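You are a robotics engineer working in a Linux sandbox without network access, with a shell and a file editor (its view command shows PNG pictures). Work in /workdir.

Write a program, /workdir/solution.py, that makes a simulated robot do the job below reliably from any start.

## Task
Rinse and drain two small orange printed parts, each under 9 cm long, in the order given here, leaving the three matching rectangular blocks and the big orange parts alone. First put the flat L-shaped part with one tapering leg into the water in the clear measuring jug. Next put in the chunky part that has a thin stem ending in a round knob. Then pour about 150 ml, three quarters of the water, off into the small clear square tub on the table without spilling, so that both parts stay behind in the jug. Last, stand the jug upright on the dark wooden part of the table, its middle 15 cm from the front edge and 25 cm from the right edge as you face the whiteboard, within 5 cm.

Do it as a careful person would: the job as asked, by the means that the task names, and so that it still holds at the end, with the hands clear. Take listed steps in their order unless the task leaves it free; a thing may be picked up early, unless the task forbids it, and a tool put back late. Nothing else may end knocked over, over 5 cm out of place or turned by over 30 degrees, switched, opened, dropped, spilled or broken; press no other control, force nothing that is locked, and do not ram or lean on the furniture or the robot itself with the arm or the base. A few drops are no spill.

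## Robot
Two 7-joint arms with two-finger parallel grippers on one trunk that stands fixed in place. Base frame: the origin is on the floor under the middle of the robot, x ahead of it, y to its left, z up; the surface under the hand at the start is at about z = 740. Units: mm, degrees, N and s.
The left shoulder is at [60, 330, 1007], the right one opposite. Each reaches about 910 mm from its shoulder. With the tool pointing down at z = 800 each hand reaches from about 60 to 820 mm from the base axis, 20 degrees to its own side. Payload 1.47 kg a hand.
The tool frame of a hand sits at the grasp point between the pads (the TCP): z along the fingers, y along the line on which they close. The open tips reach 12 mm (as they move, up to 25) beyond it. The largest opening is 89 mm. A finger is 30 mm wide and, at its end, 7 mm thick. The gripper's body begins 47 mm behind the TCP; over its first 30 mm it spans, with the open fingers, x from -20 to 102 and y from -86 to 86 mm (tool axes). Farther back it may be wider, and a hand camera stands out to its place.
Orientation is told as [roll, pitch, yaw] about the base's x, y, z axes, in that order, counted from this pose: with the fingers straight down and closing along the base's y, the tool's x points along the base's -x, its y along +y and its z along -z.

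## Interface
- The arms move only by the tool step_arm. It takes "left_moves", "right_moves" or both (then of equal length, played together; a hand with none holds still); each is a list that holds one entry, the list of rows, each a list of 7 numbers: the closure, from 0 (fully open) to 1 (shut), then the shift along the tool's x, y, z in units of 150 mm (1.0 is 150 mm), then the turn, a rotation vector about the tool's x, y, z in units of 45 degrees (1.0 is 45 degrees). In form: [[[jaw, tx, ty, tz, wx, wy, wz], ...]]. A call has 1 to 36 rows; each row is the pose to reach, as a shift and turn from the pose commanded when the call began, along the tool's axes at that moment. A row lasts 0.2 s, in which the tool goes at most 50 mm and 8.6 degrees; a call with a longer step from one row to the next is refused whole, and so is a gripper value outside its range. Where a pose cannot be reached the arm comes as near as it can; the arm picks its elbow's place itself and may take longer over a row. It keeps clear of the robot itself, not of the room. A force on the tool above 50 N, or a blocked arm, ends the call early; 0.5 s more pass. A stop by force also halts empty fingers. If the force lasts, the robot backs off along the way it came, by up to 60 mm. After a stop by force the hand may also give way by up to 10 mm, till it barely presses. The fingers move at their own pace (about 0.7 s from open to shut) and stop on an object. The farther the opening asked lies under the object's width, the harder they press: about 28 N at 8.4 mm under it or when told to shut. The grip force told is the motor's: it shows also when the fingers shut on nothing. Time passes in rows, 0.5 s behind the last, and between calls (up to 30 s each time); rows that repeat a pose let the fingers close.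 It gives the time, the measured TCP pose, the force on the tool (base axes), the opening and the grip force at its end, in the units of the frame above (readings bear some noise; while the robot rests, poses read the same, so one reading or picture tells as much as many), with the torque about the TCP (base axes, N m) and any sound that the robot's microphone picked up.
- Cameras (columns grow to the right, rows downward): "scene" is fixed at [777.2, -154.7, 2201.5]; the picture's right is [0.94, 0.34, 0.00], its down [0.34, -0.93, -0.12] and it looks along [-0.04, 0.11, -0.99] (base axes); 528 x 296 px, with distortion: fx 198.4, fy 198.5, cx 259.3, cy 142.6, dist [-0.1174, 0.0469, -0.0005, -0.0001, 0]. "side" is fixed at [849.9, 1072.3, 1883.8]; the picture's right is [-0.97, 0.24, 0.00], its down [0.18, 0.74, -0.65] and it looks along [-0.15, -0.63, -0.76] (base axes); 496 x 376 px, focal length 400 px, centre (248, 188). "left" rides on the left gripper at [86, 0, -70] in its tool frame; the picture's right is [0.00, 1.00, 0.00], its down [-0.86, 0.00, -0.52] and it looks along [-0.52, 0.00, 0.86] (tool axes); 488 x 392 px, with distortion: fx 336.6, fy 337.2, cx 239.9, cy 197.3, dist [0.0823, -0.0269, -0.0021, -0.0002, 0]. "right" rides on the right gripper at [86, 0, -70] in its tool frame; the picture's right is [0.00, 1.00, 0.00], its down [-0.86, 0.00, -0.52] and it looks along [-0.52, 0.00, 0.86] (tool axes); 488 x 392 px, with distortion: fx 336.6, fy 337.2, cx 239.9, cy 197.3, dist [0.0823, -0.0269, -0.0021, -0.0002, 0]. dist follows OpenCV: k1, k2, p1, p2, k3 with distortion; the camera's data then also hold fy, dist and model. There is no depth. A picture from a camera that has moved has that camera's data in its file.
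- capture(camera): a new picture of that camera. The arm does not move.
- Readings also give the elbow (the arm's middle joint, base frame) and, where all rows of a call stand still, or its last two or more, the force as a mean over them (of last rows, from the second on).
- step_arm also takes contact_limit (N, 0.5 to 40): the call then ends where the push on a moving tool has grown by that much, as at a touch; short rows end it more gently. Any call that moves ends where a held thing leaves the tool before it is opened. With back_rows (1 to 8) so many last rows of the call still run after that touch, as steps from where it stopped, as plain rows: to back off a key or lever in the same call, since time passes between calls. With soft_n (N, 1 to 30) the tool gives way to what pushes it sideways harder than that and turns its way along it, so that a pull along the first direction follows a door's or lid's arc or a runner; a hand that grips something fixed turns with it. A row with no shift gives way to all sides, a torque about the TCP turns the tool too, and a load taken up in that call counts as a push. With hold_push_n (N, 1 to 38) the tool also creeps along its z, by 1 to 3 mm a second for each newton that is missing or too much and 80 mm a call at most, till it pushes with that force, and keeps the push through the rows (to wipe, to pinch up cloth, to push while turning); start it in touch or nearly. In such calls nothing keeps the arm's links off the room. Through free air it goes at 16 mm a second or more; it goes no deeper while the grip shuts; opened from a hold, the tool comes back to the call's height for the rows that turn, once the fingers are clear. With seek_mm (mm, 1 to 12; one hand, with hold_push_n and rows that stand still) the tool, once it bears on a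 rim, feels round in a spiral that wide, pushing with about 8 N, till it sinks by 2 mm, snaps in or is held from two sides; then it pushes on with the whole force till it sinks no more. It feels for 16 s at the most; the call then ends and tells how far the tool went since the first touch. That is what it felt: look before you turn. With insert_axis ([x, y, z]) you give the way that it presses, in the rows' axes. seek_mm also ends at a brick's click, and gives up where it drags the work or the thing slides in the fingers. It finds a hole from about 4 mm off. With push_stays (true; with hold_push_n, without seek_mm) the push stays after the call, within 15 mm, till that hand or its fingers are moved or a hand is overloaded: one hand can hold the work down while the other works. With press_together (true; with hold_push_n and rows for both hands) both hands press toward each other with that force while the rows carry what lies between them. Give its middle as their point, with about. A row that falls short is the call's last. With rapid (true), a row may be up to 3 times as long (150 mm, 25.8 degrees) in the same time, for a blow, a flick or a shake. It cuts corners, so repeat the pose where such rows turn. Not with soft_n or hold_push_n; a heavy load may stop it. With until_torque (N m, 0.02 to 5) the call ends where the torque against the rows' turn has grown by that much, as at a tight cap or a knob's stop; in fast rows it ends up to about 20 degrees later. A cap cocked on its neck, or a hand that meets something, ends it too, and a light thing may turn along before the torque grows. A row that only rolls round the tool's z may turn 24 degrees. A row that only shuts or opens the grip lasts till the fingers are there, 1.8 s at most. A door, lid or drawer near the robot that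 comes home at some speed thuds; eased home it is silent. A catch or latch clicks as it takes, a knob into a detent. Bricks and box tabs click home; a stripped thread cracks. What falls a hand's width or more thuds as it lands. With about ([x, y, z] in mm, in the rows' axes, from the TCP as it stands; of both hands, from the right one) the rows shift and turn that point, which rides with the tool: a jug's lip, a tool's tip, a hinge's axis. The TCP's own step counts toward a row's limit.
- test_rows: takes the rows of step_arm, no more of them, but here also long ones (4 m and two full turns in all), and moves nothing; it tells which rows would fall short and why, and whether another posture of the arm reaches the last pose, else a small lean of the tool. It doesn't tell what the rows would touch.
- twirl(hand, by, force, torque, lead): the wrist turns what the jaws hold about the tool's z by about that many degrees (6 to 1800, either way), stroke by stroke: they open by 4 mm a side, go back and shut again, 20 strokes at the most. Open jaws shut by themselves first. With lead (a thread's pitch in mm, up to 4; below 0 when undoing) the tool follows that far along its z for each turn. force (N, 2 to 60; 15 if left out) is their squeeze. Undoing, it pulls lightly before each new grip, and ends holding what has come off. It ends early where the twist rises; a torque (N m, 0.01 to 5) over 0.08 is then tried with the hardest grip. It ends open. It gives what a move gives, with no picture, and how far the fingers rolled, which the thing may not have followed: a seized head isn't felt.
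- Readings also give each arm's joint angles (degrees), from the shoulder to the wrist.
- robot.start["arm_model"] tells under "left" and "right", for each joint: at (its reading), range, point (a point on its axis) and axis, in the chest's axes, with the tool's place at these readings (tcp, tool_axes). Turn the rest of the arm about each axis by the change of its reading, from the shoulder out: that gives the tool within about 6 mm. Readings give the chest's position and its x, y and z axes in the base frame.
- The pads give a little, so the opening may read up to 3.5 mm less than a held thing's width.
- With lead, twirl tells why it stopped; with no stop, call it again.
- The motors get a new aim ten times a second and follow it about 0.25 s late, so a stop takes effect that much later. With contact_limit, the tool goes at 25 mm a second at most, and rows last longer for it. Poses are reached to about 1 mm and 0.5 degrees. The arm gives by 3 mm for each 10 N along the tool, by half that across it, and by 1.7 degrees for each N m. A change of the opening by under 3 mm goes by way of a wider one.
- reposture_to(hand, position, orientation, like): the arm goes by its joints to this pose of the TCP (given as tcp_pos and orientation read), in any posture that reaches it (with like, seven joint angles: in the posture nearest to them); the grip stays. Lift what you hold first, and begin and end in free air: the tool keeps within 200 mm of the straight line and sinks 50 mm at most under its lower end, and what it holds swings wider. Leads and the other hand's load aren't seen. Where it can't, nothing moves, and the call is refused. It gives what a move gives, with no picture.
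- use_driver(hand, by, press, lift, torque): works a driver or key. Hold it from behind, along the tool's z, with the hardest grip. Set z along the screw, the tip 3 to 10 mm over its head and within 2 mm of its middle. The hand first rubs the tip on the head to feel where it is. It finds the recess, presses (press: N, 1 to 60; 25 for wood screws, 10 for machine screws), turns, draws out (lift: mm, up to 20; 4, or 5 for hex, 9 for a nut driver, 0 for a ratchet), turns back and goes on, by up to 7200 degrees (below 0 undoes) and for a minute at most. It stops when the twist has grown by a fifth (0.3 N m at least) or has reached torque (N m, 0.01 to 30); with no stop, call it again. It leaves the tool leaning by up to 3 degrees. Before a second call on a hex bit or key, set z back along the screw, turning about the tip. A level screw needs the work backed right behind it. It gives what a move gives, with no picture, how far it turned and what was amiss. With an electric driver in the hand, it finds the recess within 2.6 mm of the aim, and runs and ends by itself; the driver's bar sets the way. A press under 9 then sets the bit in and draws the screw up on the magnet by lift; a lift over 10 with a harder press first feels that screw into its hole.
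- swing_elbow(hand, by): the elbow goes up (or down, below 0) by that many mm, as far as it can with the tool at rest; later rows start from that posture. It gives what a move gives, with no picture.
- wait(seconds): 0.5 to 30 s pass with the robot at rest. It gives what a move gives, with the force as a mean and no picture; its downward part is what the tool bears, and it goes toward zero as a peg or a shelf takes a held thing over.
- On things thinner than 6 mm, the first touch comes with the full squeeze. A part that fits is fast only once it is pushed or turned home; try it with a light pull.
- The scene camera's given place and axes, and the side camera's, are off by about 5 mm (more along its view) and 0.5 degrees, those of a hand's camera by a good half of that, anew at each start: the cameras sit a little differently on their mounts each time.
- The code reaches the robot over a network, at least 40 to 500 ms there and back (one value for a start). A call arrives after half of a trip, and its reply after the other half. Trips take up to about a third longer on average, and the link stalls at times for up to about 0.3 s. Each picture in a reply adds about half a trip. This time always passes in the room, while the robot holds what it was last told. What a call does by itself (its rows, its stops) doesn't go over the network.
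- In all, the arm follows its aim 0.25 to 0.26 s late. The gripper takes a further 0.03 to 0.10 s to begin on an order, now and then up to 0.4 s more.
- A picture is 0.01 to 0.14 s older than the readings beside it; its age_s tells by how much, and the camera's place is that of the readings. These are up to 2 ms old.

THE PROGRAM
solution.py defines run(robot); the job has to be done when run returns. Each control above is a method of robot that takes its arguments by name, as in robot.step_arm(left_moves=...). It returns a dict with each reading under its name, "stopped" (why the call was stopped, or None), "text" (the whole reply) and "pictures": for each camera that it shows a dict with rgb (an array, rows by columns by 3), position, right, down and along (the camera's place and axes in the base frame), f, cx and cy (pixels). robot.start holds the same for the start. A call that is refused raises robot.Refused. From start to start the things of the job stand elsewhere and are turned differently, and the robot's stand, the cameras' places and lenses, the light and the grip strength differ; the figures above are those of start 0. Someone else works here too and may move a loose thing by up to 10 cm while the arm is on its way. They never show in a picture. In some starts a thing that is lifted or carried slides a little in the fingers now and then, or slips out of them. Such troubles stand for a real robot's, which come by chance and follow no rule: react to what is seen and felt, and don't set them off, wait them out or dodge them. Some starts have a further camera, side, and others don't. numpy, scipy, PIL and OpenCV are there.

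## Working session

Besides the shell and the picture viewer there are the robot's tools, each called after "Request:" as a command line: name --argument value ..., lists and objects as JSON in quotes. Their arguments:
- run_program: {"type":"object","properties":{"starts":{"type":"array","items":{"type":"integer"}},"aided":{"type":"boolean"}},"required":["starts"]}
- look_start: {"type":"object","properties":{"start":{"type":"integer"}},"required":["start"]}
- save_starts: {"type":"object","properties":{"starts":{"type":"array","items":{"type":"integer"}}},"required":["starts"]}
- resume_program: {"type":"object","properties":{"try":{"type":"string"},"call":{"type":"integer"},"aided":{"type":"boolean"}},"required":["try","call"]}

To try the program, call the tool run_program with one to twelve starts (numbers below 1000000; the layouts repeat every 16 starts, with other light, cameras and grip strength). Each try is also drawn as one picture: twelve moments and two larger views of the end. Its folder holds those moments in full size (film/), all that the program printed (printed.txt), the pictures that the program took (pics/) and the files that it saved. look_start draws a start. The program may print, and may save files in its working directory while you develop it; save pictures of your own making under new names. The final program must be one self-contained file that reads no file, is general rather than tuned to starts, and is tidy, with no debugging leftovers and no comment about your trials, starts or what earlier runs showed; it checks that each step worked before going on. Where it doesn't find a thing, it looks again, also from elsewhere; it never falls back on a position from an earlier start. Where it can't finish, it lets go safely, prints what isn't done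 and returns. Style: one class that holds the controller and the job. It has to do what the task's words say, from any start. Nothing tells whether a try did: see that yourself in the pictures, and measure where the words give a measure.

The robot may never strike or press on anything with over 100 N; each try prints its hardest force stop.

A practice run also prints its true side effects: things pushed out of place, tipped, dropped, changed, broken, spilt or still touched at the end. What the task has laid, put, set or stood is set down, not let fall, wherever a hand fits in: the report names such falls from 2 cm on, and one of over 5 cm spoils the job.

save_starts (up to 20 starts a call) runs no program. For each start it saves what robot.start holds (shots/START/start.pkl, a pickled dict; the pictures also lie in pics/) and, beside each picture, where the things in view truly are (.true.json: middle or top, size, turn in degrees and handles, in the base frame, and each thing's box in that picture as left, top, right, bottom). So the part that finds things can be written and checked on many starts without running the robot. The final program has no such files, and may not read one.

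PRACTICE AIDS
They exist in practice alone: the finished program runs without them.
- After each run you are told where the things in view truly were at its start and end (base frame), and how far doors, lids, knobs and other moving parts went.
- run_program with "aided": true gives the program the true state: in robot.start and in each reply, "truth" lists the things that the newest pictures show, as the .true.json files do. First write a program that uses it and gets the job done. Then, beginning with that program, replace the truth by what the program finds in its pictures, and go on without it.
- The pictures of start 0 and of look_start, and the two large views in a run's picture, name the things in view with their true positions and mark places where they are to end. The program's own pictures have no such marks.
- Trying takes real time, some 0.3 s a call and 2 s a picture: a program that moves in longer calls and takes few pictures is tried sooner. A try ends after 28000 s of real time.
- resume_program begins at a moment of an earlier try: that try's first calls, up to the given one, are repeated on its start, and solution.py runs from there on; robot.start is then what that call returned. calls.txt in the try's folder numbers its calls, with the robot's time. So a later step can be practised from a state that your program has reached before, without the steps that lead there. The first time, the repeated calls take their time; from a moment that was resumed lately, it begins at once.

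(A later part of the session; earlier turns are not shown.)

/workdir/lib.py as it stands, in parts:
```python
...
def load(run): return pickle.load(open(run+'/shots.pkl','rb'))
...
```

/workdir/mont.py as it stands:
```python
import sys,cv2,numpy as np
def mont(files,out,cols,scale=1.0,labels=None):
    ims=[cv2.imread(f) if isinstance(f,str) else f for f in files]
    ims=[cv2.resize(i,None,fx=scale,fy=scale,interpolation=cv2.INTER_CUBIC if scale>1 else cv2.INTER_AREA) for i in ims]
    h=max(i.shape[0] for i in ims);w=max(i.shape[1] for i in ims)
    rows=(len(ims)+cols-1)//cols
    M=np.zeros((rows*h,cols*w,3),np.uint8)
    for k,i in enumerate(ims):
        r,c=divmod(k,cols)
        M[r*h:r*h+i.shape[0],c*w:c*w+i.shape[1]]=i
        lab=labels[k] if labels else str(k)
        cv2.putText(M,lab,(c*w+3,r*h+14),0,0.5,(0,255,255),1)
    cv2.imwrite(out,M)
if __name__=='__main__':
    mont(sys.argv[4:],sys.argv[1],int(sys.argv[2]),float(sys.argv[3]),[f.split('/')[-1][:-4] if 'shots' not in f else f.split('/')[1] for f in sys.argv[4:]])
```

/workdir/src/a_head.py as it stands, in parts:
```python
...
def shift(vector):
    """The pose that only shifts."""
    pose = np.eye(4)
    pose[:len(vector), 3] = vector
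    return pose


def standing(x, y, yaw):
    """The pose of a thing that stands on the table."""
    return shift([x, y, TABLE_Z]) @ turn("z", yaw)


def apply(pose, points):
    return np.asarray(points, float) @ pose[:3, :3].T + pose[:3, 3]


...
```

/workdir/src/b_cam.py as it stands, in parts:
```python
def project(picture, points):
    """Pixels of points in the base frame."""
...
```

Request:
run_program --starts '[0,2,3,5,7,9,10,11,12,13,14,15]' --aided true

```text
start 0: the program ran to its end; ended at 63 s after 38 calls; force stops 0; side effects: none; picture: runs/010_start0/film.png
truly, at the start (base frame, mm): printed gripper finger middle [684.0, 448.0, 747.0], turned -92.0 degrees; measuring jug middle [482.0, -25.0, 812.0], turned -90.0 degrees; printed pivot arm middle [679.0, 2.0, 753.0], turned -21.0 degrees; empty parts tub middle [457.0, 135.0, 782.0], turned -2.0 degrees; work table top [763.0, 190.0, 740.0], turned -90.0 degrees
truly, at the end (base frame, mm): printed gripper finger middle [684.0, 448.0, 747.0], turned -92.0 degrees; measuring jug middle [482.0, -25.0, 812.0], turned -90.0 degrees; printed pivot arm middle [679.0, 2.0, 753.0], turned -21.0 degrees; empty parts tub middle [457.0, 135.0, 782.0], turned -2.0 degrees; work table top [763.0, 190.0, 740.0], turned -90.0 degrees; harness wire middle [582.0, -571.0, 772.0]; harness wire middle [568.0, -576.0, 756.0]; harness wire middle [593.0, -595.0, 772.0]; cycloid disc middle [562.0, 480.0, 744.0], turned -90.0 degrees; harness wire middle [590.0, -607.0, 767.0]; harness wire middle [592.0, -559.0, 755.0]; harness wire middle [581.0, -649.0, 773.0]; heat shrink pack middle [717.0, -640.0, 872.0], turned -90.0 degrees; new ring bearing middle [562.0, 390.0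, 743.0], turned -90.0 degrees
truly, parts that move: block two brass insert slides from 0 (shut) to 4 (open) mm: 0 at the start, 0 to 0 on the way, 0 at the end; block three brass insert slides from 0 (shut) to 4 (open) mm: 0 at the start, 0 to 0 on the way, 0 at the end; motor six rotor turns from 0 (shut) to 360 (open) degrees: 0 at the start, 0 to 0 on the way, 0 at the end; block one brass insert slides from 0 (shut) to 4 (open) mm: 0 at the start, 0 to 0 on the way, 0 at the end
Lsurvey True 3.1 [-23.7 -37.1  21.7 145.2  37.6  22.6 -28.4]
corner True 6.6 [-35.5 -27.3   2.7 112.1  11.5  79.4 -33.5]
preL 0 True 12.0 [ -26.1   41.5   21.8   76.7  -15.9   64.7 -122.6]
woodL True 18.4 [ -1.3 -19.8  20.1  96.9   1.2  80.4  19.2]
tubtop True 21.4 [ 11.5 -31.9  12.5 148.2  12.   39.8  -9.9]
overjug 0 True 26.8 [ 35.4  14.    3.6 100.7  -1.   65.3   0.5]
parkL True 32.6 [-21.6 -33.2 -17.3 125.9  22.2  72.2 -16.5]
Rsurvey True 35.8 [ 25.2 -23.6  -5.7 137.  -44.4  19.9  57.5]
preT 4 True 41.5 [ 21.7  35.5   0.8  89.7  20.8  42.8 -60.5]
woodR True 46.7 [  4.7 -15.8  20.9  93.2  -2.3  81.1  26.1]
jugtop True 49.8 [ 15.3  -8.9  22.7 122.8   4.4  41.1  -1.5]
prehandle 0 True 56.0 [ 23.1  -2.2  -5.4 128.9  31.6  49.8  87.6]
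parkR True 62.4 [-21.7 -33.  -17.2 125.9  22.5  72.2 -16.7]

start 2: the program ran to its end; ended at 61 s after 38 calls; force stops 0; side effects: none; picture: runs/010_start2/film.png
truly, at the start (base frame, mm): printed gripper finger middle [672.0, 304.0, 747.0], turned -131.0 degrees; measuring jug middle [482.0, -125.0, 812.0], turned -90.0 degrees; printed pivot arm middle [770.0, -200.0, 753.0], turned -118.0 degrees; empty parts tub middle [423.0, 162.0, 782.0], turned -146.0 degrees; work table top [763.0, 90.0, 740.0], turned -90.0 degrees
truly, at the end (base frame, mm): printed gripper finger middle [672.0, 304.0, 747.0], turned -131.0 degrees; measuring jug middle [482.0, -125.0, 812.0], turned -90.0 degrees; printed pivot arm middle [770.0, -200.0, 753.0], turned -118.0 degrees; empty parts tub middle [423.0, 162.0, 782.0], turned -146.0 degrees; work table top [763.0, 90.0, 740.0], turned -90.0 degrees; harness wire middle [582.0, -671.0, 772.0]; cycloid disc middle [562.0, 380.0, 744.0], turned -90.0 degrees
truly, parts that move: block one brass insert slides from 0 (shut) to 4 (open) mm: 0 at the start, 0 to 0 on the way, 0 at the end; motor six rotor turns from 0 (shut) to 360 (open) degrees: 0 at the start, 0 to 0 on the way, 0 at the end; block two brass insert slides from 0 (shut) to 4 (open) mm: 0 at the start, 0 to 0 on the way, 0 at the end; block three brass insert slides from 0 (shut) to 4 (open) mm: 0 at the start, 0 to 0 on the way, 0 at the end
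Lsurvey True 3.2 [-24.  -37.2  21.9 145.2  38.1  22.7 -28.3]
corner True 6.6 [-31.5 -27.3   0.  112.2   9.8  78.9 -31.8]
preL 1 True 11.6 [ 3.3 35.2 -1.1 84.6  0.7 60.  23.1]
woodL True 17.1 [ 14.3 -17.7   9.   95.8  -4.1  81.1  23.6]
tubtop True 21.0 [  2.2 -39.5  19.3 151.6  20.5  43.9 -17.1]
overjug 0 True 27.0 [44.3 27.9  2.5 80.6 -1.3 71.6  0.7]
parkL True 33.3 [-21.4 -32.8 -17.4 125.5  22.2  72.4 -16.4]
Rsurvey True 36.3 [ 25.2 -23.6  -5.6 137.  -43.9  20.1  57.4]
preT 4 True 39.8 [ 22.7  38.9  -8.8  84.8 -12.4  42.6  52.4]
woodR True 45.4 [ 30.4 -14.8   0.9  93.5  -9.4  81.6  31.6]
jugtop True 47.5 [ 11.1 -22.9  16.2 135.1   9.6  42.8  -5.6]
prehandle 0 True 53.9 [ 22.4  -2.9  -3.5 124.8  -0.6  58.3 109.5]
parkR True 60.5 [-21.5 -33.1 -17.3 125.8  22.2  72.1 -16.4]

start 3: the program ran to its end; ended at 55 s after 35 calls; force stops 0; side effects: none; picture: runs/010_start3/film.png
truly, at the start (base frame, mm): printed gripper finger middle [761.0, 242.0, 747.0], turned 118.0 degrees; measuring jug middle [532.0, -125.0, 812.0], turned -90.0 degrees; printed pivot arm middle [745.0, -25.0, 753.0], turned -159.0 degrees; empty parts tub middle [487.0, 163.0, 782.0], turned -13.0 degrees; work table top [813.0, 90.0, 740.0], turned -90.0 degrees
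truly, at the end (base frame, mm): printed gripper finger middle [761.0, 242.0, 747.0], turned 118.0 degrees; measuring jug middle [532.0, -125.0, 812.0], turned -90.0 degrees; printed pivot arm middle [745.0, -25.0, 753.0], turned -159.0 degrees; empty parts tub middle [487.0, 163.0, 782.0], turned -13.0 degrees; work table top [813.0, 90.0, 740.0], turned -90.0 degrees
truly, parts that move: block one brass insert slides from 0 (shut) to 4 (open) mm: 0 at the start, 0 to 0 on the way, 0 at the end; block two brass insert slides from 0 (shut) to 4 (open) mm: 0 at the start, 0 to 0 on the way, 0 at the end; block three brass insert slides from 0 (shut) to 4 (open) mm: 0 at the start, 0 to 0 on the way, 0 at the end
Lsurvey True 7.4 [ 22.1 -37.3 -22.8 145.8 -30.7  20.6  21.7]
corner True 10.7 [-35.4 -27.2   2.7 112.   11.3  79.4 -33.1]
preL 3 False 10.7 [ 22.  -37.3 -22.7 145.8 -30.6  20.6  21.8]
woodL True 13.4 [  0.2 -19.6  18.9  96.9   1.   80.3  19.6]
tubtop True 17.0 [ 39.3 -24.4 -14.4 142.6 -11.9  38.1  11.2]
overjug 0 True 21.7 [46.4 36.8 -5.1 66.6  2.7 76.7 -1.5]
parkL True 28.2 [-21.3 -33.  -17.2 125.8  22.3  72.1 -16.2]
Rsurvey True 31.2 [ 25.7 -23.7  -6.2 137.1 -44.3  19.9  57.5]
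preT 7 True 35.9 [  6.7  44.1  25.1  81.7 -28.8  39.5  20.8]
woodR True 40.3 [ 30.1 -14.4   1.1  93.1  -9.2  81.7  31.2]
jugtop True 42.9 [ 31.4  -8.4  -6.4 122.8  -1.7  41.    0.8]
prehandle 0 True 49.1 [ 17.1   4.2 -14.  120.6  31.2  58.2  75.5]
parkR True 54.9 [-21.7 -33.3 -17.2 126.   22.3  72.1 -16.4]

start 5: the program ran to its end; ended at 70 s after 37 calls; force stops 0; side effects: none; picture: runs/010_start5/film.png
truly, at the start (base frame, mm): printed gripper finger middle [699.0, 187.0, 747.0], turned -64.0 degrees; measuring jug middle [482.0, -125.0, 812.0], turned -90.0 degrees; printed pivot arm middle [762.0, -188.0, 753.0], turned 162.0 degrees; empty parts tub middle [467.0, 218.0, 782.0], turned 82.0 degrees; work table top [763.0, 90.0, 740.0], turned -90.0 degrees; block one brass insert middle [550.0, 200.0, 757.0], slid to 0.0 (shut 0.0, open 4.0); printed mount block middle [550.0, 135.0, 748.0], turned -95.0 degrees; printed mount block middle [550.0, 70.0, 748.0], turned -87.0 degrees; printed mount block middle [550.0, 200.0, 748.0], turned -86.0 degrees
truly, at the end (base frame, mm): printed gripper finger middle [699.0, 187.0, 747.0], turned -64.0 degrees; measuring jug middle [482.0, -125.0, 812.0], turned -90.0 degrees; printed pivot arm middle [762.0, -188.0, 753.0], turned 162.0 degrees; empty parts tub middle [467.0, 218.0, 782.0], turned 82.0 degrees; work table top [763.0, 90.0, 740.0], turned -90.0 degrees; harness wire middle [582.0, -671.0, 772.0]; cycloid disc middle [562.0, 380.0, 744.0], turned -90.0 degrees
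truly, parts that move: block one brass insert slides from 0 (shut) to 4 (open) mm: 0 at the start, 0 to 0 on the way, 0 at the end; motor six rotor turns from 0 (shut) to 360 (open) degrees: 0 at the start, 0 to 0 on the way, 0 at the end; block two brass insert slides from 0 (shut) to 4 (open) mm: 0 at the start, 0 to 0 on the way, 0 at the end; block three brass insert slides from 0 (shut) to 4 (open) mm: 0 at the start, 0 to 0 on the way, 0 at the end; press carriage slides from 0 (shut) to 32 (open) mm: -0 at the start, -0 to -0 on the way, -0 at the end
Lsurvey True 3.3 [-23.3 -37.3  21.6 145.6  37.9  22.1 -28.5]
corner True 7.2 [-35.2 -27.1   2.6 111.9  11.2  79.6 -33.2]
preL 0 True 12.7 [ -3.5  45.3  24.   71.  -18.2  67.5 -70.9]
woodL True 19.7 [ -9.2 -20.7  25.4  96.6   4.4  80.6  17. ]
tubtop True 23.1 [ -3.8 -26.   14.9 143.7  13.5  38.9 -13.3]
overjug 0 True 29.5 [44.  28.   2.9 80.4 -1.3 71.6  0.8]
parkL True 36.1 [-21.6 -33.1 -17.3 125.8  22.3  72.2 -16.7]
Rsurvey True 39.6 [ 25.  -23.7  -5.5 137.1 -44.5  19.8  58. ]
preT 5 True 46.1 [ -8.4  49.5  20.9  68.2   3.2  56.3 -69. ]
woodR True 52.5 [ -4.  -16.4  27.2  92.7   0.7  81.6  23.9]
jugtop True 55.6 [  4.5 -15.8  20.9 128.9   9.2  41.6  -7.4]
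prehandle 0 True 62.3 [  7.2  -5.1  -3.  131.2  30.3  55.9  76.4]
parkR True 69.1 [-21.1 -32.9 -17.7 125.7  22.3  72.3 -16.6]

start 7: the program ran to its end; ended at 61 s after 35 calls; force stops 0; side effects: none; picture: runs/010_start7/film.png
truly, at the start (base frame, mm): printed gripper finger middle [744.0, 389.0, 747.0], turned 132.0 degrees; measuring jug middle [483.0, -25.0, 812.0], turned -90.0 degrees; printed pivot arm middle [695.0, 46.0, 753.0], turned -23.0 degrees; empty parts tub middle [453.0, 117.0, 782.0], turned -75.0 degrees; work table top [762.0, 190.0, 740.0], turned -90.0 degrees
truly, at the end (base frame, mm): printed gripper finger middle [744.0, 389.0, 747.0], turned 132.0 degrees; measuring jug middle [483.0, -25.0, 812.0], turned -90.0 degrees; printed pivot arm middle [695.0, 46.0, 753.0], turned -23.0 degrees; empty parts tub middle [453.0, 117.0, 782.0], turned -75.0 degrees; work table top [762.0, 190.0, 740.0], turned -90.0 degrees; harness wire middle [582.0, -571.0, 772.0]; harness wire middle [568.0, -576.0, 756.0]; harness wire middle [593.0, -595.0, 772.0]; cycloid disc middle [562.0, 480.0, 744.0], turned -90.0 degrees; harness wire middle [590.0, -607.0, 767.0]; harness wire middle [592.0, -558.0, 755.0]; harness wire middle [581.0, -649.0, 773.0]; heat shrink pack middle [717.0, -640.0, 872.0], turned -90.0 degrees; new ring bearing middle [562.0, 390.0, 743.0], turned -90.0 degrees
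truly, parts that move: block two brass insert slides from 0 (shut) to 4 (open) mm: 0 at the start, 0 to 0 on the way, 0 at the end; block three brass insert slides from 0 (shut) to 4 (open) mm: 0 at the start, 0 to 0 on the way, 0 at the end; block one brass insert slides from 0 (shut) to 4 (open) mm: 0 at the start, 0 to 0 on the way, 0 at the end
Lsurvey True 3.3 [-24.  -37.2  21.9 145.2  38.4  22.7 -28.8]
corner True 7.1 [-35.3 -27.2   2.5 112.1  11.3  79.5 -33.2]
preL 0 False 7.1 [-24.  -37.2  22.  145.2  38.3  22.6 -28.8]
woodL True 10.5 [  0.  -19.5  19.2  96.7   0.7  80.5  19.8]
tubtop True 14.0 [ 12.6 -24.2  15.8 141.9  10.9  38.1  -7.1]
overjug 0 True 20.2 [ 34.7  14.1   4.5 100.5  -1.2  65.4   0.9]
parkL True 26.4 [-21.5 -33.  -17.4 125.8  22.3  72.2 -16.7]
Rsurvey True 29.8 [ 25.2 -23.6  -5.7 137.  -44.3  19.9  57.6]
preT 4 True 35.6 [ 15.3  42.3  13.7  80.4   6.1  43.2 -46.7]
woodR True 41.8 [ 16.  -14.7  12.7  92.9  -5.7  81.6  29.2]
jugtop True 45.1 [ 24.4  -9.8  10.5 123.7   3.9  41.4  -4.1]
prehandle 0 True 52.8 [ 25.6   4.8   4.5 115.6  -0.8  59.8 120.5]
parkR True 60.2 [-21.4 -33.  -17.4 125.6  22.1  72.3 -16.5]

start 9: the program ran to its end; ended at 60 s after 38 calls; force stops 0; side effects: none; picture: runs/010_start9/film.png
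truly, at the start (base frame, mm): printed gripper finger middle [715.0, 346.0, 747.0], turned -152.0 degrees; measuring jug middle [482.0, -75.0, 812.0], turned -90.0 degrees; printed pivot arm middle [690.0, -33.0, 753.0], turned -141.0 degrees; empty parts tub middle [448.0, 229.0, 782.0], turned -80.0 degrees; work table top [763.0, 140.0, 740.0], turned -90.0 degrees; block two brass insert middle [550.0, 185.0, 757.0], slid to 0.0 (shut 0.0, open 4.0); block three brass insert middle [550.0, 120.0, 757.0], slid to 0.0 (shut 0.0, open 4.0); printed mount block middle [550.0, 185.0, 748.0], turned -95.0 degrees; printed mount block middle [550.0, 250.0, 748.0], turned -86.0 degrees; printed mount block middle [550.0, 120.0, 748.0], turned -87.0 degrees; new ring bearing middle [562.0, 340.0, 743.0], turned -90.0 degrees
truly, at the end (base frame, mm): printed gripper finger middle [715.0, 346.0, 747.0], turned -152.0 degrees; measuring jug middle [482.0, -75.0, 812.0], turned -90.0 degrees; printed pivot arm middle [690.0, -33.0, 753.0], turned -141.0 degrees; empty parts tub middle [448.0, 229.0, 782.0], turned -80.0 degrees; work table top [763.0, 140.0, 740.0], turned -90.0 degrees; harness wire middle [582.0, -621.0, 772.0]; cycloid disc middle [562.0, 430.0, 744.0], turned -90.0 degrees; harness wire middle [568.0, -626.0, 756.0]; harness wire middle [593.0, -645.0, 772.0]; harness wire middle [592.0, -609.0, 755.0]
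truly, parts that move: block two brass insert slides from 0 (shut) to 4 (open) mm: 0 at the start, 0 to 0 on the way, 0 at the end; block three brass insert slides from 0 (shut) to 4 (open) mm: 0 at the start, 0 to 0 on the way, 0 at the end; block one brass insert slides from 0 (shut) to 4 (open) mm: 0 at the start, 0 to 0 on the way, 0 at the end; motor six rotor turns from 0 (shut) to 360 (open) degrees: 0 at the start, 0 to 0 on the way, 0 at the end
Lsurvey True 3.3 [-24.4 -37.3  22.3 145.1  38.3  22.8 -28.7]
corner True 6.4 [-31.3 -26.9  -0.3 111.8   9.9  79.3 -32. ]
preL 1 True 11.7 [-0.9 44.7 -0.2 68.4  0.2 66.8 -1.1]
woodL True 17.0 [ 11.4 -17.9  10.8  95.8  -3.2  81.3  22.7]
tubtop True 20.6 [ -6.  -33.   18.4 148.1  17.1  40.7 -13.6]
overjug 0 True 26.1 [40.4 20.4  2.9 91.5 -1.2 68.   0.9]
parkL True 31.4 [-21.8 -33.2 -17.1 125.9  22.4  72.2 -16.4]
Rsurvey True 34.3 [ 25.5 -23.6  -6.  137.  -44.   19.9  57.1]
preT 4 True 39.7 [ 46.9  50.9 -20.6  64.1  -4.2  65.   86.3]
woodR True 44.4 [ 31.7 -14.5  -0.1  93.2  -9.8  81.6  31.5]
jugtop True 47.2 [ 37.   -9.4  -2.7 123.8  -2.1  41.    3.1]
prehandle 0 True 53.4 [ 22.8   0.4   1.8 120.9   0.3  58.9 114. ]
parkR True 60.0 [-21.7 -33.2 -17.1 126.1  22.5  71.9 -16.4]

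start 10: the program ran to its end; ended at 57 s after 37 calls; force stops 0; side effects: none; picture: runs/010_start10/film.png
truly, at the start (base frame, mm): printed gripper finger middle [754.0, 336.0, 747.0], turned -80.0 degrees; measuring jug middle [482.0, -125.0, 812.0], turned -90.0 degrees; printed pivot arm middle [786.0, -158.0, 753.0], turned -105.0 degrees; empty parts tub middle [421.0, 183.0, 782.0], turned -121.0 degrees; work table top [763.0, 90.0, 740.0], turned -90.0 degrees; signal wire middle [594.0, -116.0, 741.0]; signal wire middle [596.0, -114.0, 741.0]
truly, at the end (base frame, mm): printed gripper finger middle [754.0, 336.0, 747.0], turned -80.0 degrees; measuring jug middle [482.0, -125.0, 812.0], turned -90.0 degrees; printed pivot arm middle [786.0, -158.0, 753.0], turned -105.0 degrees; empty parts tub middle [421.0, 183.0, 782.0], turned -121.0 degrees; work table top [763.0, 90.0, 740.0], turned -90.0 degrees; cycloid disc middle [562.0, 380.0, 744.0], turned -90.0 degrees
truly, parts that move: block one brass insert slides from 0 (shut) to 4 (open) mm: 0 at the start, 0 to 0 on the way, 0 at the end; block two brass insert slides from 0 (shut) to 4 (open) mm: 0 at the start, 0 to 0 on the way, 0 at the end; motor six rotor turns from 0 (shut) to 360 (open) degrees: 0 at the start, 0 to 0 on the way, 0 at the end; block three brass insert slides from 0 (shut) to 4 (open) mm: 0 at the start, 0 to 0 on the way, 0 at the end
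Lsurvey True 3.2 [-23.5 -37.1  21.6 145.3  37.3  22.5 -27.7]
corner True 6.3 [-35.  -26.9   2.4 111.7  11.2  79.6 -33.2]
preL 3 True 11.4 [ 20.   49.  -20.7  68.2  -4.9  60.4  80.8]
woodL True 16.7 [ 40.3 -18.4 -10.6  96.2 -12.3  81.8  29.5]
tubtop True 20.2 [ -1.2 -42.6  20.  153.6  22.6  44.9 -18.6]
overjug 0 True 26.0 [44.6 28.1  2.2 80.3 -1.3 71.5  0.4]
parkL True 31.2 [-21.4 -33.2 -17.4 125.9  22.4  72.2 -16.5]
Rsurvey True 34.2 [ 25.5 -23.8  -6.  137.2 -44.7  19.9  57.9]
preT 4 True 37.5 [24.2 41.6 -9.1 81.6 -7.2 40.7 38. ]
woodR True 42.7 [ 32.5 -14.5  -0.5  93.2 -10.2  81.5  32. ]
jugtop True 44.5 [ 11.8 -19.1  13.9 132.3   7.8  42.   -6.3]
prehandle 0 True 50.7 [ -5.3  -5.3   9.  130.8  31.4  56.9  75.8]
parkR True 56.8 [ -6.2 -37.1 -27.1 126.2  13.4  69.9  -8.7]

start 11: the program ran to its end; ended at 60 s after 37 calls; force stops 0; side effects: none; picture: runs/010_start11/film.png
truly, at the start (base frame, mm): printed gripper finger middle [626.0, 292.0, 747.0], turned 179.0 degrees; measuring jug middle [483.0, -25.0, 812.0], turned -90.0 degrees; printed pivot arm middle [813.0, -64.0, 753.0], turned -29.0 degrees; empty parts tub middle [444.0, 191.0, 782.0], turned -16.0 degrees; work table top [762.0, 190.0, 740.0], turned -90.0 degrees
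truly, at the end (base frame, mm): printed gripper finger middle [626.0, 292.0, 747.0], turned 179.0 degrees; measuring jug middle [483.0, -25.0, 812.0], turned -90.0 degrees; printed pivot arm middle [813.0, -64.0, 753.0], turned -29.0 degrees; empty parts tub middle [444.0, 191.0, 782.0], turned -16.0 degrees; work table top [762.0, 190.0, 740.0], turned -90.0 degrees; harness wire middle [582.0, -571.0, 772.0]; harness wire middle [568.0, -576.0, 756.0]; harness wire middle [593.0, -595.0, 772.0]; cycloid disc middle [562.0, 480.0, 744.0], turned -90.0 degrees; harness wire middle [590.0, -607.0, 767.0]; harness wire middle [592.0, -558.0, 755.0]; harness wire middle [581.0, -649.0, 773.0]; heat shrink pack middle [717.0, -640.0, 872.0], turned -90.0 degrees; new ring bearing middle [562.0, 390.0, 743.0], turned -90.0 degrees
truly, parts that move: block two brass insert slides from 0 (shut) to 4 (open) mm: 0 at the start, 0 to 0 on the way, 0 at the end; block three brass insert slides from 0 (shut) to 4 (open) mm: 0 at the start, 0 to 0 on the way, 0 at the end; motor six rotor turns from 0 (shut) to 360 (open) degrees: 0 at the start, 0 to 0 on the way, 0 at the end; block one brass insert slides from 0 (shut) to 4 (open) mm: 0 at the start, 0 to 0 on the way, 0 at the end; press carriage slides from 0 (shut) to 32 (open) mm: -0 at the start, -0 to -0 on the way, -0 at the end
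Lsurvey True 3.1 [-24.  -37.3  22.  145.3  38.2  22.4 -28.7]
corner True 6.4 [-34.7 -27.    2.  112.   11.3  79.5 -33.2]
preL 1 True 10.8 [  1.9  25.3   3.2  99.9  -1.5  54.7 -23.1]
woodL True 16.0 [  8.1 -18.2  13.5  96.2  -2.1  80.5  22.3]
tubtop True 18.7 [ 14.3 -29.5   2.9 147.5   3.5  38.3  -5. ]
overjug 0 True 23.1 [23.8 14.9 16.7 99.9 -4.6 66.   3.4]
parkL True 30.3 [ -4.7 -37.2 -28.6 126.4  12.5  69.3  -8.1]
Rsurvey True 33.2 [ 25.3 -23.7  -5.7 137.  -44.2  20.2  57.4]
preT 8 True 38.9 [ -2.9  49.5  18.5  78.1  33.3  33.7 -79.2]
woodR True 44.3 [  8.7 -15.1  17.7  92.6  -3.5  81.5  27.1]
jugtop True 47.0 [ 18.   -8.8  16.3 122.9   5.1  41.   -5.9]
prehandle 0 True 53.2 [ 21.3   5.1   8.6 115.4  -0.8  60.2 120.2]
parkR True 59.7 [-21.4 -33.1 -17.3 125.8  22.2  72.3 -16. ]

start 12: the program ran to its end; ended at 73 s after 39 calls; force stops 0; side effects: none; picture: runs/010_start12/film.png
truly, at the start (base frame, mm): printed gripper finger middle [647.0, 353.0, 747.0], turned 132.0 degrees; measuring jug middle [432.0, -75.0, 812.0], turned -90.0 degrees; printed pivot arm middle [789.0, -96.0, 753.0], turned 154.0 degrees; empty parts tub middle [404.0, 84.0, 782.0], turned 169.0 degrees; work table top [713.0, 140.0, 740.0], turned -90.0 degrees; block two brass insert middle [500.0, 185.0, 757.0], slid to 0.0 (shut 0.0, open 4.0); block three brass insert middle [500.0, 120.0, 757.0], slid to 0.0 (shut 0.0, open 4.0); block one brass insert middle [500.0, 250.0, 757.0], slid to 0.0 (shut 0.0, open 4.0); printed mount block middle [500.0, 185.0, 748.0], turned -95.0 degrees; printed mount block middle [500.0, 120.0, 748.0], turned -87.0 degrees; printed mount block middle [500.0, 250.0, 748.0], turned -86.0 degrees; signal wire middle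 [544.0, -66.0, 741.0]; signal wire middle [546.0, -64.0, 741.0]
truly, at the end (base frame, mm): printed gripper finger middle [647.0, 353.0, 747.0], turned 132.0 degrees; measuring jug middle [432.0, -75.0, 812.0], turned -90.0 degrees; printed pivot arm middle [789.0, -96.0, 753.0], turned 154.0 degrees; empty parts tub middle [404.0, 84.0, 782.0], turned 169.0 degrees; work table top [713.0, 140.0, 740.0], turned -90.0 degrees; harness wire middle [532.0, -621.0, 772.0]; cycloid disc middle [512.0, 430.0, 744.0], turned -90.0 degrees; harness wire middle [543.0, -645.0, 772.0]; harness wire middle [518.0, -626.0, 756.0]; harness wire middle [542.0, -609.0, 755.0]; heat shrink pack middle [667.0, -690.0, 872.0], turned -90.0 degrees; harness wire middle [540.0, -657.0, 767.0]; harness wire middle [531.0, -699.0, 773.0]; new ring bearing middle [512.0, 340.0, 743.0], turned -90.0 degrees
truly, parts that move: block two brass insert slides from 0 (shut) to 4 (open) mm: 0 at the start, 0 to 0 on the way, 0 at the end; block three brass insert slides from 0 (shut) to 4 (open) mm: 0 at the start, 0 to 0 on the way, 0 at the end; block one brass insert slides from 0 (shut) to 4 (open) mm: 0 at the start, 0 to 0 on the way, 0 at the end; motor six rotor turns from 0 (shut) to 360 (open) degrees: 0 at the start, 0 to 0 on the way, 0 at the end; iron heat key slides from 0 (shut) to 2 (open) mm: -0 at the start, -0 to -0 on the way, -0 at the end; press carriage slides from 0 (shut) to 32 (open) mm: -0 at the start, -0 to -0 on the way, -0 at the end
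Lsurvey True 3.2 [-23.5 -37.   21.3 145.1  37.8  22.8 -28.7]
corner True 6.9 [-35.1 -27.3   2.3 112.1  11.4  79.3 -33.5]
preL 0 True 13.6 [ 17.5  29.4 -22.3  96.5  12.8  56.5  94.5]
woodL True 20.8 [ 39.5 -17.7 -10.   95.6 -12.   82.2  29.6]
tubtop True 25.0 [ 13.7 -30.2  17.9 146.4  16.6  40.1 -14.7]
overjug 0 True 31.1 [ 41.6  13.1   5.4 101.7  -1.7  65.1   0.9]
parkL True 37.8 [-21.6 -33.1 -17.2 125.8  22.2  72.2 -16.5]
Rsurvey True 41.2 [ 25.6 -23.7  -6.  136.9 -44.   20.2  57.3]
preT 9 True 48.2 [  4.9  46.5   4.4  79.2  48.2  41.  -90.7]
woodR True 54.2 [  3.3 -16.   21.8  93.4  -1.7  80.9  25.6]
jugtop True 57.3 [ 17.1 -22.6  17.6 134.7  10.6  42.6  -7.1]
prehandle 2 True 64.7 [ 30.5  -7.8  -3.1 130.2  -0.5  57.5 117.7]
parkR True 72.2 [-21.7 -33.  -17.2 125.8  22.3  72.3 -16.6]

start 13: the program ran to its end; ended at 46 s after 32 calls; force stops 0; side effects: none; picture: runs/010_start13/film.png
truly, at the start (base frame, mm): printed gripper finger middle [629.0, 372.0, 747.0], turned 6.0 degrees; measuring jug middle [418.0, 3.0, 812.0], turned 67.0 degrees; printed pivot arm middle [658.0, 18.0, 753.0], turned 23.0 degrees; empty parts tub middle [370.0, 160.0, 782.0], turned 179.0 degrees; work table top [713.0, 190.0, 740.0], turned -90.0 degrees; block two brass insert middle [500.0, 235.0, 757.0], slid to 0.0 (shut 0.0, open 4.0); block three brass insert middle [500.0, 170.0, 757.0], slid to 0.0 (shut 0.0, open 4.0); printed mount block middle [500.0, 235.0, 748.0], turned -95.0 degrees; printed mount block middle [500.0, 300.0, 748.0], turned -86.0 degrees; printed mount block middle [500.0, 170.0, 748.0], turned -87.0 degrees; new ring bearing middle [512.0, 390.0, 743.0], turned -90.0 degrees
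truly, at the end (base frame, mm): printed gripper finger middle [629.0, 372.0, 747.0], turned 6.0 degrees; measuring jug middle [418.0, 3.0, 812.0], turned 67.0 degrees; printed pivot arm middle [658.0, 18.0, 753.0], turned 23.0 degrees; empty parts tub middle [370.0, 160.0, 782.0], turned 179.0 degrees; work table top [713.0, 190.0, 740.0], turned -90.0 degrees; harness wire middle [532.0, -571.0, 772.0]; heat shrink pack middle [667.0, -640.0, 872.0], turned -90.0 degrees; harness wire middle [543.0, -595.0, 772.0]; harness wire middle [518.0, -576.0, 756.0]; harness wire middle [540.0, -607.0, 767.0]; cycloid disc middle [512.0, 480.0, 744.0], turned -90.0 degrees; harness wire middle [542.0, -559.0, 755.0]; harness wire middle [531.0, -649.0, 773.0]; new ring bearing middle [512.0, 390.0, 743.0], turned -90.0 degrees; harness wire middle [536.0, -664.0, 766.0]
truly, parts that move: block two brass insert slides from 0 (shut) to 4 (open) mm: 0 at the start, 0 to 0 on the way, 0 at the end; block three brass insert slides from 0 (shut) to 4 (open) mm: 0 at the start, 0 to 0 on the way, 0 at the end; motor six rotor turns from 0 (shut) to 360 (open) degrees: 0 at the start, 0 to 0 on the way, 0 at the end; block one brass insert slides from 0 (shut) to 4 (open) mm: 0 at the start, 0 to 0 on the way, 0 at the end; iron heat key slides from 0 (shut) to 2 (open) mm: -0 at the start, -0 to -0 on the way, -0 at the end
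Lsurvey True 3.2 [-23.9 -37.3  21.9 145.3  37.9  22.6 -28.6]
corner True 6.6 [-35.3 -27.    2.4 111.8  11.5  79.6 -33.6]
preL 0 True 11.2 [ -8.4  23.5   3.7 102.7  -1.6  53.8 -26.1]
woodL True 16.5 [  1.4 -18.8  18.2  96.2   0.3  80.7  20.2]
tubtop True 19.3 [ 17.3 -45.9   8.9 156.6  11.   45.9 -10.1]
overjug 0 True 24.7 [ 37.    4.2   7.3 113.3  -0.7  62.6   0.4]
parkL True 30.3 [-21.5 -33.1 -17.3 125.8  22.2  72.3 -16.1]
Rsurvey True 33.4 [ 25.3 -23.7  -5.7 137.1 -44.7  20.1  57.8]
preT 0 False 33.4 [ 25.3 -23.7  -5.7 137.1 -44.7  20.1  57.8]
woodR True 36.3 [  3.9 -15.8  21.6  93.2  -2.   81.1  26.2]
jugtop True 39.3 [ 20.8 -21.9  19.4 133.8  11.7  42.9  -8.6]
prehandle 0 False 40.6 [ 20.8 -22.   19.3 133.9  11.8  42.9  -8.7]
parkR True 45.9 [ -4.5 -37.3 -28.5 126.5  12.8  68.9  -8.6]

start 14: the program ran to its end; ended at 75 s after 37 calls; force stops 0; side effects: none; picture: runs/010_start14/film.png
truly, at the start (base frame, mm): printed gripper finger middle [663.0, 214.0, 747.0], turned 150.0 degrees; measuring jug middle [425.0, -120.0, 812.0], turned 62.0 degrees; printed pivot arm middle [632.0, -116.0, 753.0], turned 12.0 degrees; empty parts tub middle [398.0, 228.0, 782.0], turned -49.0 degrees; work table top [713.0, 90.0, 740.0], turned -90.0 degrees; block two brass insert middle [500.0, 135.0, 757.0], slid to 0.0 (shut 0.0, open 4.0); block three brass insert middle [500.0, 70.0, 757.0], slid to 0.0 (shut 0.0, open 4.0); printed mount block middle [500.0, 135.0, 748.0], turned -95.0 degrees; printed mount block middle [500.0, 70.0, 748.0], turned -87.0 degrees; block one brass insert middle [500.0, 200.0, 757.0], slid to 0.0 (shut 0.0, open 4.0); printed mount block middle [500.0, 200.0, 748.0], turned -86.0 degrees; signal wire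 middle [544.0, -116.0, 741.0]; signal wire middle [546.0, -114.0, 741.0]; bus adapter board middle [611.0, -220.0, 746.0], turned 164.0 degrees; new ring bearing middle [512.0, 290.0, 743.0], turned -90.0 degrees
truly, at the end (base frame, mm): printed gripper finger middle [663.0, 214.0, 747.0], turned 150.0 degrees; measuring jug middle [425.0, -120.0, 812.0], turned 62.0 degrees; printed pivot arm middle [632.0, -116.0, 753.0], turned 12.0 degrees; empty parts tub middle [398.0, 228.0, 782.0], turned -49.0 degrees; work table top [713.0, 90.0, 740.0], turned -90.0 degrees; harness wire middle [532.0, -671.0, 772.0]; cycloid disc middle [512.0, 380.0, 744.0], turned -90.0 degrees; harness wire middle [518.0, -676.0, 756.0]; harness wire middle [542.0, -659.0, 755.0]; harness wire middle [543.0, -695.0, 772.0]
truly, parts that move: block two brass insert slides from 0 (shut) to 4 (open) mm: 0 at the start, 0 to 0 on the way, 0 at the end; block three brass insert slides from 0 (shut) to 4 (open) mm: 0 at the start, 0 to 0 on the way, 0 at the end; block one brass insert slides from 0 (shut) to 4 (open) mm: 0 at the start, 0 to 0 on the way, 0 at the end; motor six rotor turns from 0 (shut) to 360 (open) degrees: 0 at the start, 0 to 0 on the way, 0 at the end; iron heat key slides from 0 (shut) to 2 (open) mm: -0 at the start, -0 to -0 on the way, -0 at the end
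Lsurvey True 3.3 [-23.2 -37.   21.3 145.4  37.7  22.3 -28.7]
corner True 7.2 [-34.9 -27.    2.2 111.8  11.2  79.5 -33.3]
preL 0 True 14.4 [ 29.3  35.8 -22.7  86.5  15.1  60.7 124.8]
woodL True 22.2 [ 47.3 -19.2 -15.5  96.5 -14.8  82.2  31.5]
tubtop True 25.7 [ 42.3 -50.2 -24.6 156.  -27.6  50.1  19.4]
overjug 0 True 32.6 [48.6 22.7  4.2 88.2 -1.6 69.1  1. ]
parkL True 39.7 [-21.5 -33.2 -17.3 125.9  22.2  72.2 -16.4]
Rsurvey True 43.3 [ 25.6 -23.8  -6.  137.  -44.7  20.2  58. ]
preT 0 True 50.1 [  6.7  33.2  16.4  89.3 -10.6  58.9 -75.9]
woodR True 57.5 [  5.1 -15.1  20.6  92.6  -2.7  81.3  26.4]
jugtop True 60.7 [ 17.7 -34.9  10.5 144.3   9.2  45.7  -5.9]
prehandle 0 True 66.0 [ 22.4   2.7  11.9 118.6  -0.7  58.8 -27.7]
parkR True 74.0 [ -9.2 -36.1 -25.3 126.   15.2  70.5 -10.2]

start 15: the program ran to its end; ended at 61 s after 37 calls; force stops 0; side effects: none; picture: runs/010_start15/film.png
truly, at the start (base frame, mm): printed gripper finger middle [747.0, 271.0, 747.0], turned 29.0 degrees; measuring jug middle [533.0, -75.0, 812.0], turned -90.0 degrees; printed pivot arm middle [826.0, -111.0, 753.0], turned 98.0 degrees; empty parts tub middle [464.0, 86.0, 782.0], turned 137.0 degrees; work table top [812.0, 140.0, 740.0], turned -90.0 degrees
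truly, at the end (base frame, mm): printed gripper finger middle [747.0, 271.0, 747.0], turned 29.0 degrees; measuring jug middle [533.0, -75.0, 812.0], turned -90.0 degrees; printed pivot arm middle [826.0, -111.0, 753.0], turned 98.0 degrees; empty parts tub middle [464.0, 86.0, 782.0], turned 137.0 degrees; work table top [812.0, 140.0, 740.0], turned -90.0 degrees
truly, parts that move: block two brass insert slides from 0 (shut) to 4 (open) mm: 0 at the start, 0 to 0 on the way, 0 at the end; block three brass insert slides from 0 (shut) to 4 (open) mm: 0 at the start, 0 to 0 on the way, 0 at the end; block one brass insert slides from 0 (shut) to 4 (open) mm: 0 at the start, 0 to 0 on the way, 0 at the end; motor six rotor turns from 0 (shut) to 360 (open) degrees: 0 at the start, 0 to 0 on the way, 0 at the end
Lsurvey True 3.4 [-23.1 -37.   21.  145.2  37.1  22.5 -28.3]
corner True 6.8 [-35.2 -27.1   2.4 112.   11.5  79.4 -33.3]
preL 0 True 12.9 [ 2.  48.6  4.7 62.  -4.  69.5  7.6]
woodL True 18.7 [ 13.9 -17.5   8.5  95.3  -3.6  81.5  22.5]
tubtop True 22.4 [ 45.8 -20.5 -11.7 139.8  -8.6  37.1   8.8]
overjug 0 True 26.7 [46.3 29.5 -9.3 78.5  4.6 72.3 -2.8]
parkL True 32.5 [-21.6 -33.1 -17.3 125.9  22.6  72.2 -16.5]
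Rsurvey True 35.7 [ 25.6 -23.7  -5.9 137.  -44.7  20.3  58.1]
preT 9 True 40.2 [  6.   44.3   9.7  89.4 -54.7  10.4  53.9]
woodR True 46.0 [-11.9 -18.4  32.5  93.6   3.9  80.8  21.5]
jugtop True 48.2 [ 24.1  -5.5   6.2 119.6   0.5  41.5   0.4]
prehandle 0 True 54.9 [ 11.7   4.9  -2.2 120.   31.2  54.9  81.2]
parkR True 61.0 [-21.5 -32.9 -17.4 125.7  22.4  72.3 -16.6]
```

```bash
ls -la --time-style=full-iso /workdir/runs/010*/shots.pkl
```

```text
-rw-r--r-- 1 agent agent 7978072 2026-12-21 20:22:41.487113801 +0000 /workdir/runs/010_start0/shots.pkl
-rw-r--r-- 1 agent agent 7976713 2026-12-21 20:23:14.439114936 +0000 /workdir/runs/010_start10/shots.pkl
-rw-r--r-- 1 agent agent 7978231 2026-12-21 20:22:38.391113694 +0000 /workdir/runs/010_start11/shots.pkl
-rw-r--r-- 1 agent agent 7981632 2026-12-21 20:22:50.147114099 +0000 /workdir/runs/010_start12/shots.pkl
-rw-r--r-- 1 agent agent 7981038 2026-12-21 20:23:01.815114501 +0000 /workdir/runs/010_start13/shots.pkl
-rw-r--r-- 1 agent agent 7979873 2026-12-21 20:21:48.259111966 +0000 /workdir/runs/010_start14/shots.pkl
-rw-r--r-- 1 agent agent 7975149 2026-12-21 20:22:40.731113775 +0000 /workdir/runs/010_start15/shots.pkl
-rw-r--r-- 1 agent agent 7976137 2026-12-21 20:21:38.203111620 +0000 /workdir/runs/010_start2/shots.pkl
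-rw-r--r-- 1 agent agent 7971546 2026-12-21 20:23:15.039114957 +0000 /workdir/runs/010_start3/shots.pkl
-rw-r--r-- 1 agent agent 7976889 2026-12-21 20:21:44.223111827 +0000 /workdir/runs/010_start5/shots.pkl
-rw-r--r-- 1 agent agent 7976560 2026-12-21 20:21:39.047111649 +0000 /workdir/runs/010_start7/shots.pkl
-rw-r--r-- 1 agent agent 7977904 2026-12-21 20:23:15.855114985 +0000 /workdir/runs/010_start9/shots.pkl
```

```bash
cd /workdir; cat > data.py <<'E'
import pickle,glob,json,time,sys
from mont import mont
exec(open('/workdir/src/a_head.py').read()); exec(open('/workdir/src/b_cam.py').read())
np.set_printoptions(precision=1,suppress=True,linewidth=170)
def survey_data():
    D={}
    for f in glob.glob('/workdir/runs/009_*/shots.pkl')+glob.glob('/workdir/runs/010_*/shots.pkl'):
        s=int(f.split('start')[1].split('/')[0]); S=pickle.load(open(f,'rb')); d={p['tag']:p for p in S}
        T={t['name']:t for t in S[0]['truth']}
        def P(n,dy=0): t=T[n]; return standing(*t['centre'][:2],t['yaw']+dy)
        d['true']=dict(jug=P('measuring jug',180)@shift([15,0,0]),tub=P('empty parts tub'),L=P('printed gripper finger'),T=P('printed pivot arm'),table=np.array(T['work table']['top']))
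        D[s]=d
    return dict(sorted(D.items()))
def rect(pic,pose,z,r,s,grid=10):
    xs=np.arange(-r,r,1/s); X,Y=np.meshgrid(xs,-xs); P=apply(pose,np.stack([X,Y,0*X+z],-1))
    uv=project(pic,P).astype(np.float32); im=cv2.remap(pic['rgb'][...,::-1].copy(),uv[...,0],uv[...,1],cv2.INTER_CUBIC)
    if grid:
      for x in range(-(r//grid)*grid,r,grid):
        for y in range(-(r//grid)*grid,r,grid): cv2.circle(im,(int((x+r)*s),int((r-y)*s)),2 if x==0 or y==0 else 1,(255,0,0),-1)
    return im
E
python3 - <<'E'
from data import *
D=survey_data()
ims=[];lab=[]
for s in (0,1,2,3,4,5,6,9,10,11,12,14):
    ims.append(rect(D[s]['preT'],D[s]['true']['T'],26,45,5)); lab.append(f'{s} z26')
mont(ims,'v/a.png',4,1,lab)
E
```

```text
(no output)
```

View /workdir/v/a.png

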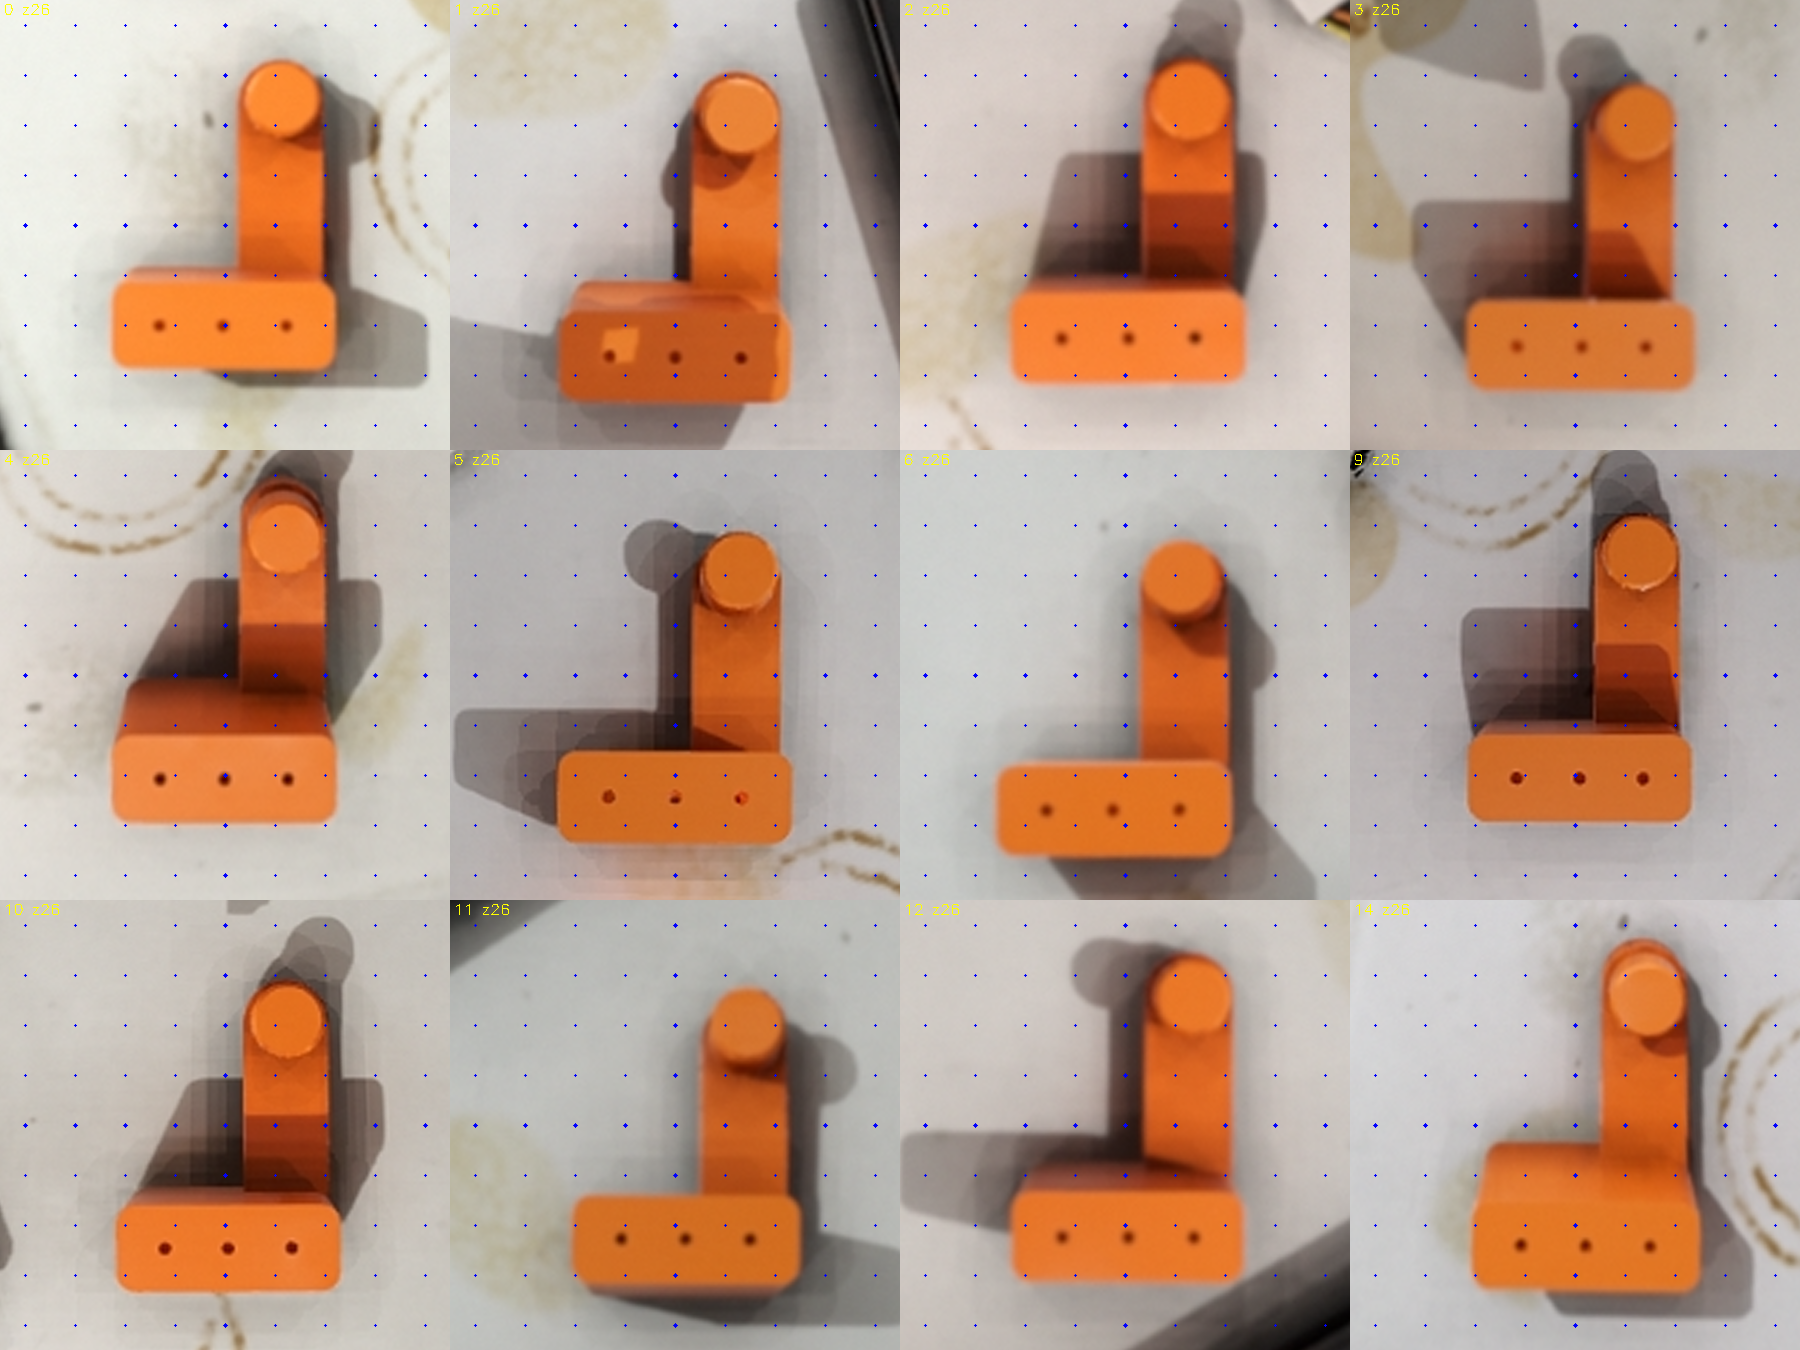

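```bash
cd /workdir; python3 - <<'E'
from data import *
D=survey_data()
ims=[];lab=[];ch=[]
for s,d in D.items():
    t=d['true']['table']; P=standing(t[0]-493+100,t[1]-610+80,-90)
    im=rect(d['corner'],P,0,300,0.75,0); ims.append(im); lab.append(str(s))
    f=cv2.GaussianBlur(im.astype(np.float32),(0,0),1); c=np.log(f[...,2]+6)-np.log(f[...,0]+6)
    ch.append(cv2.cvtColor(np.clip((c+0.2)*200,0,255).astype(np.uint8),cv2.COLOR_GRAY2BGR))
mont(ims+ch,'v/a.png',8,0.55,lab+lab)
E
```

```text
(no output)
```

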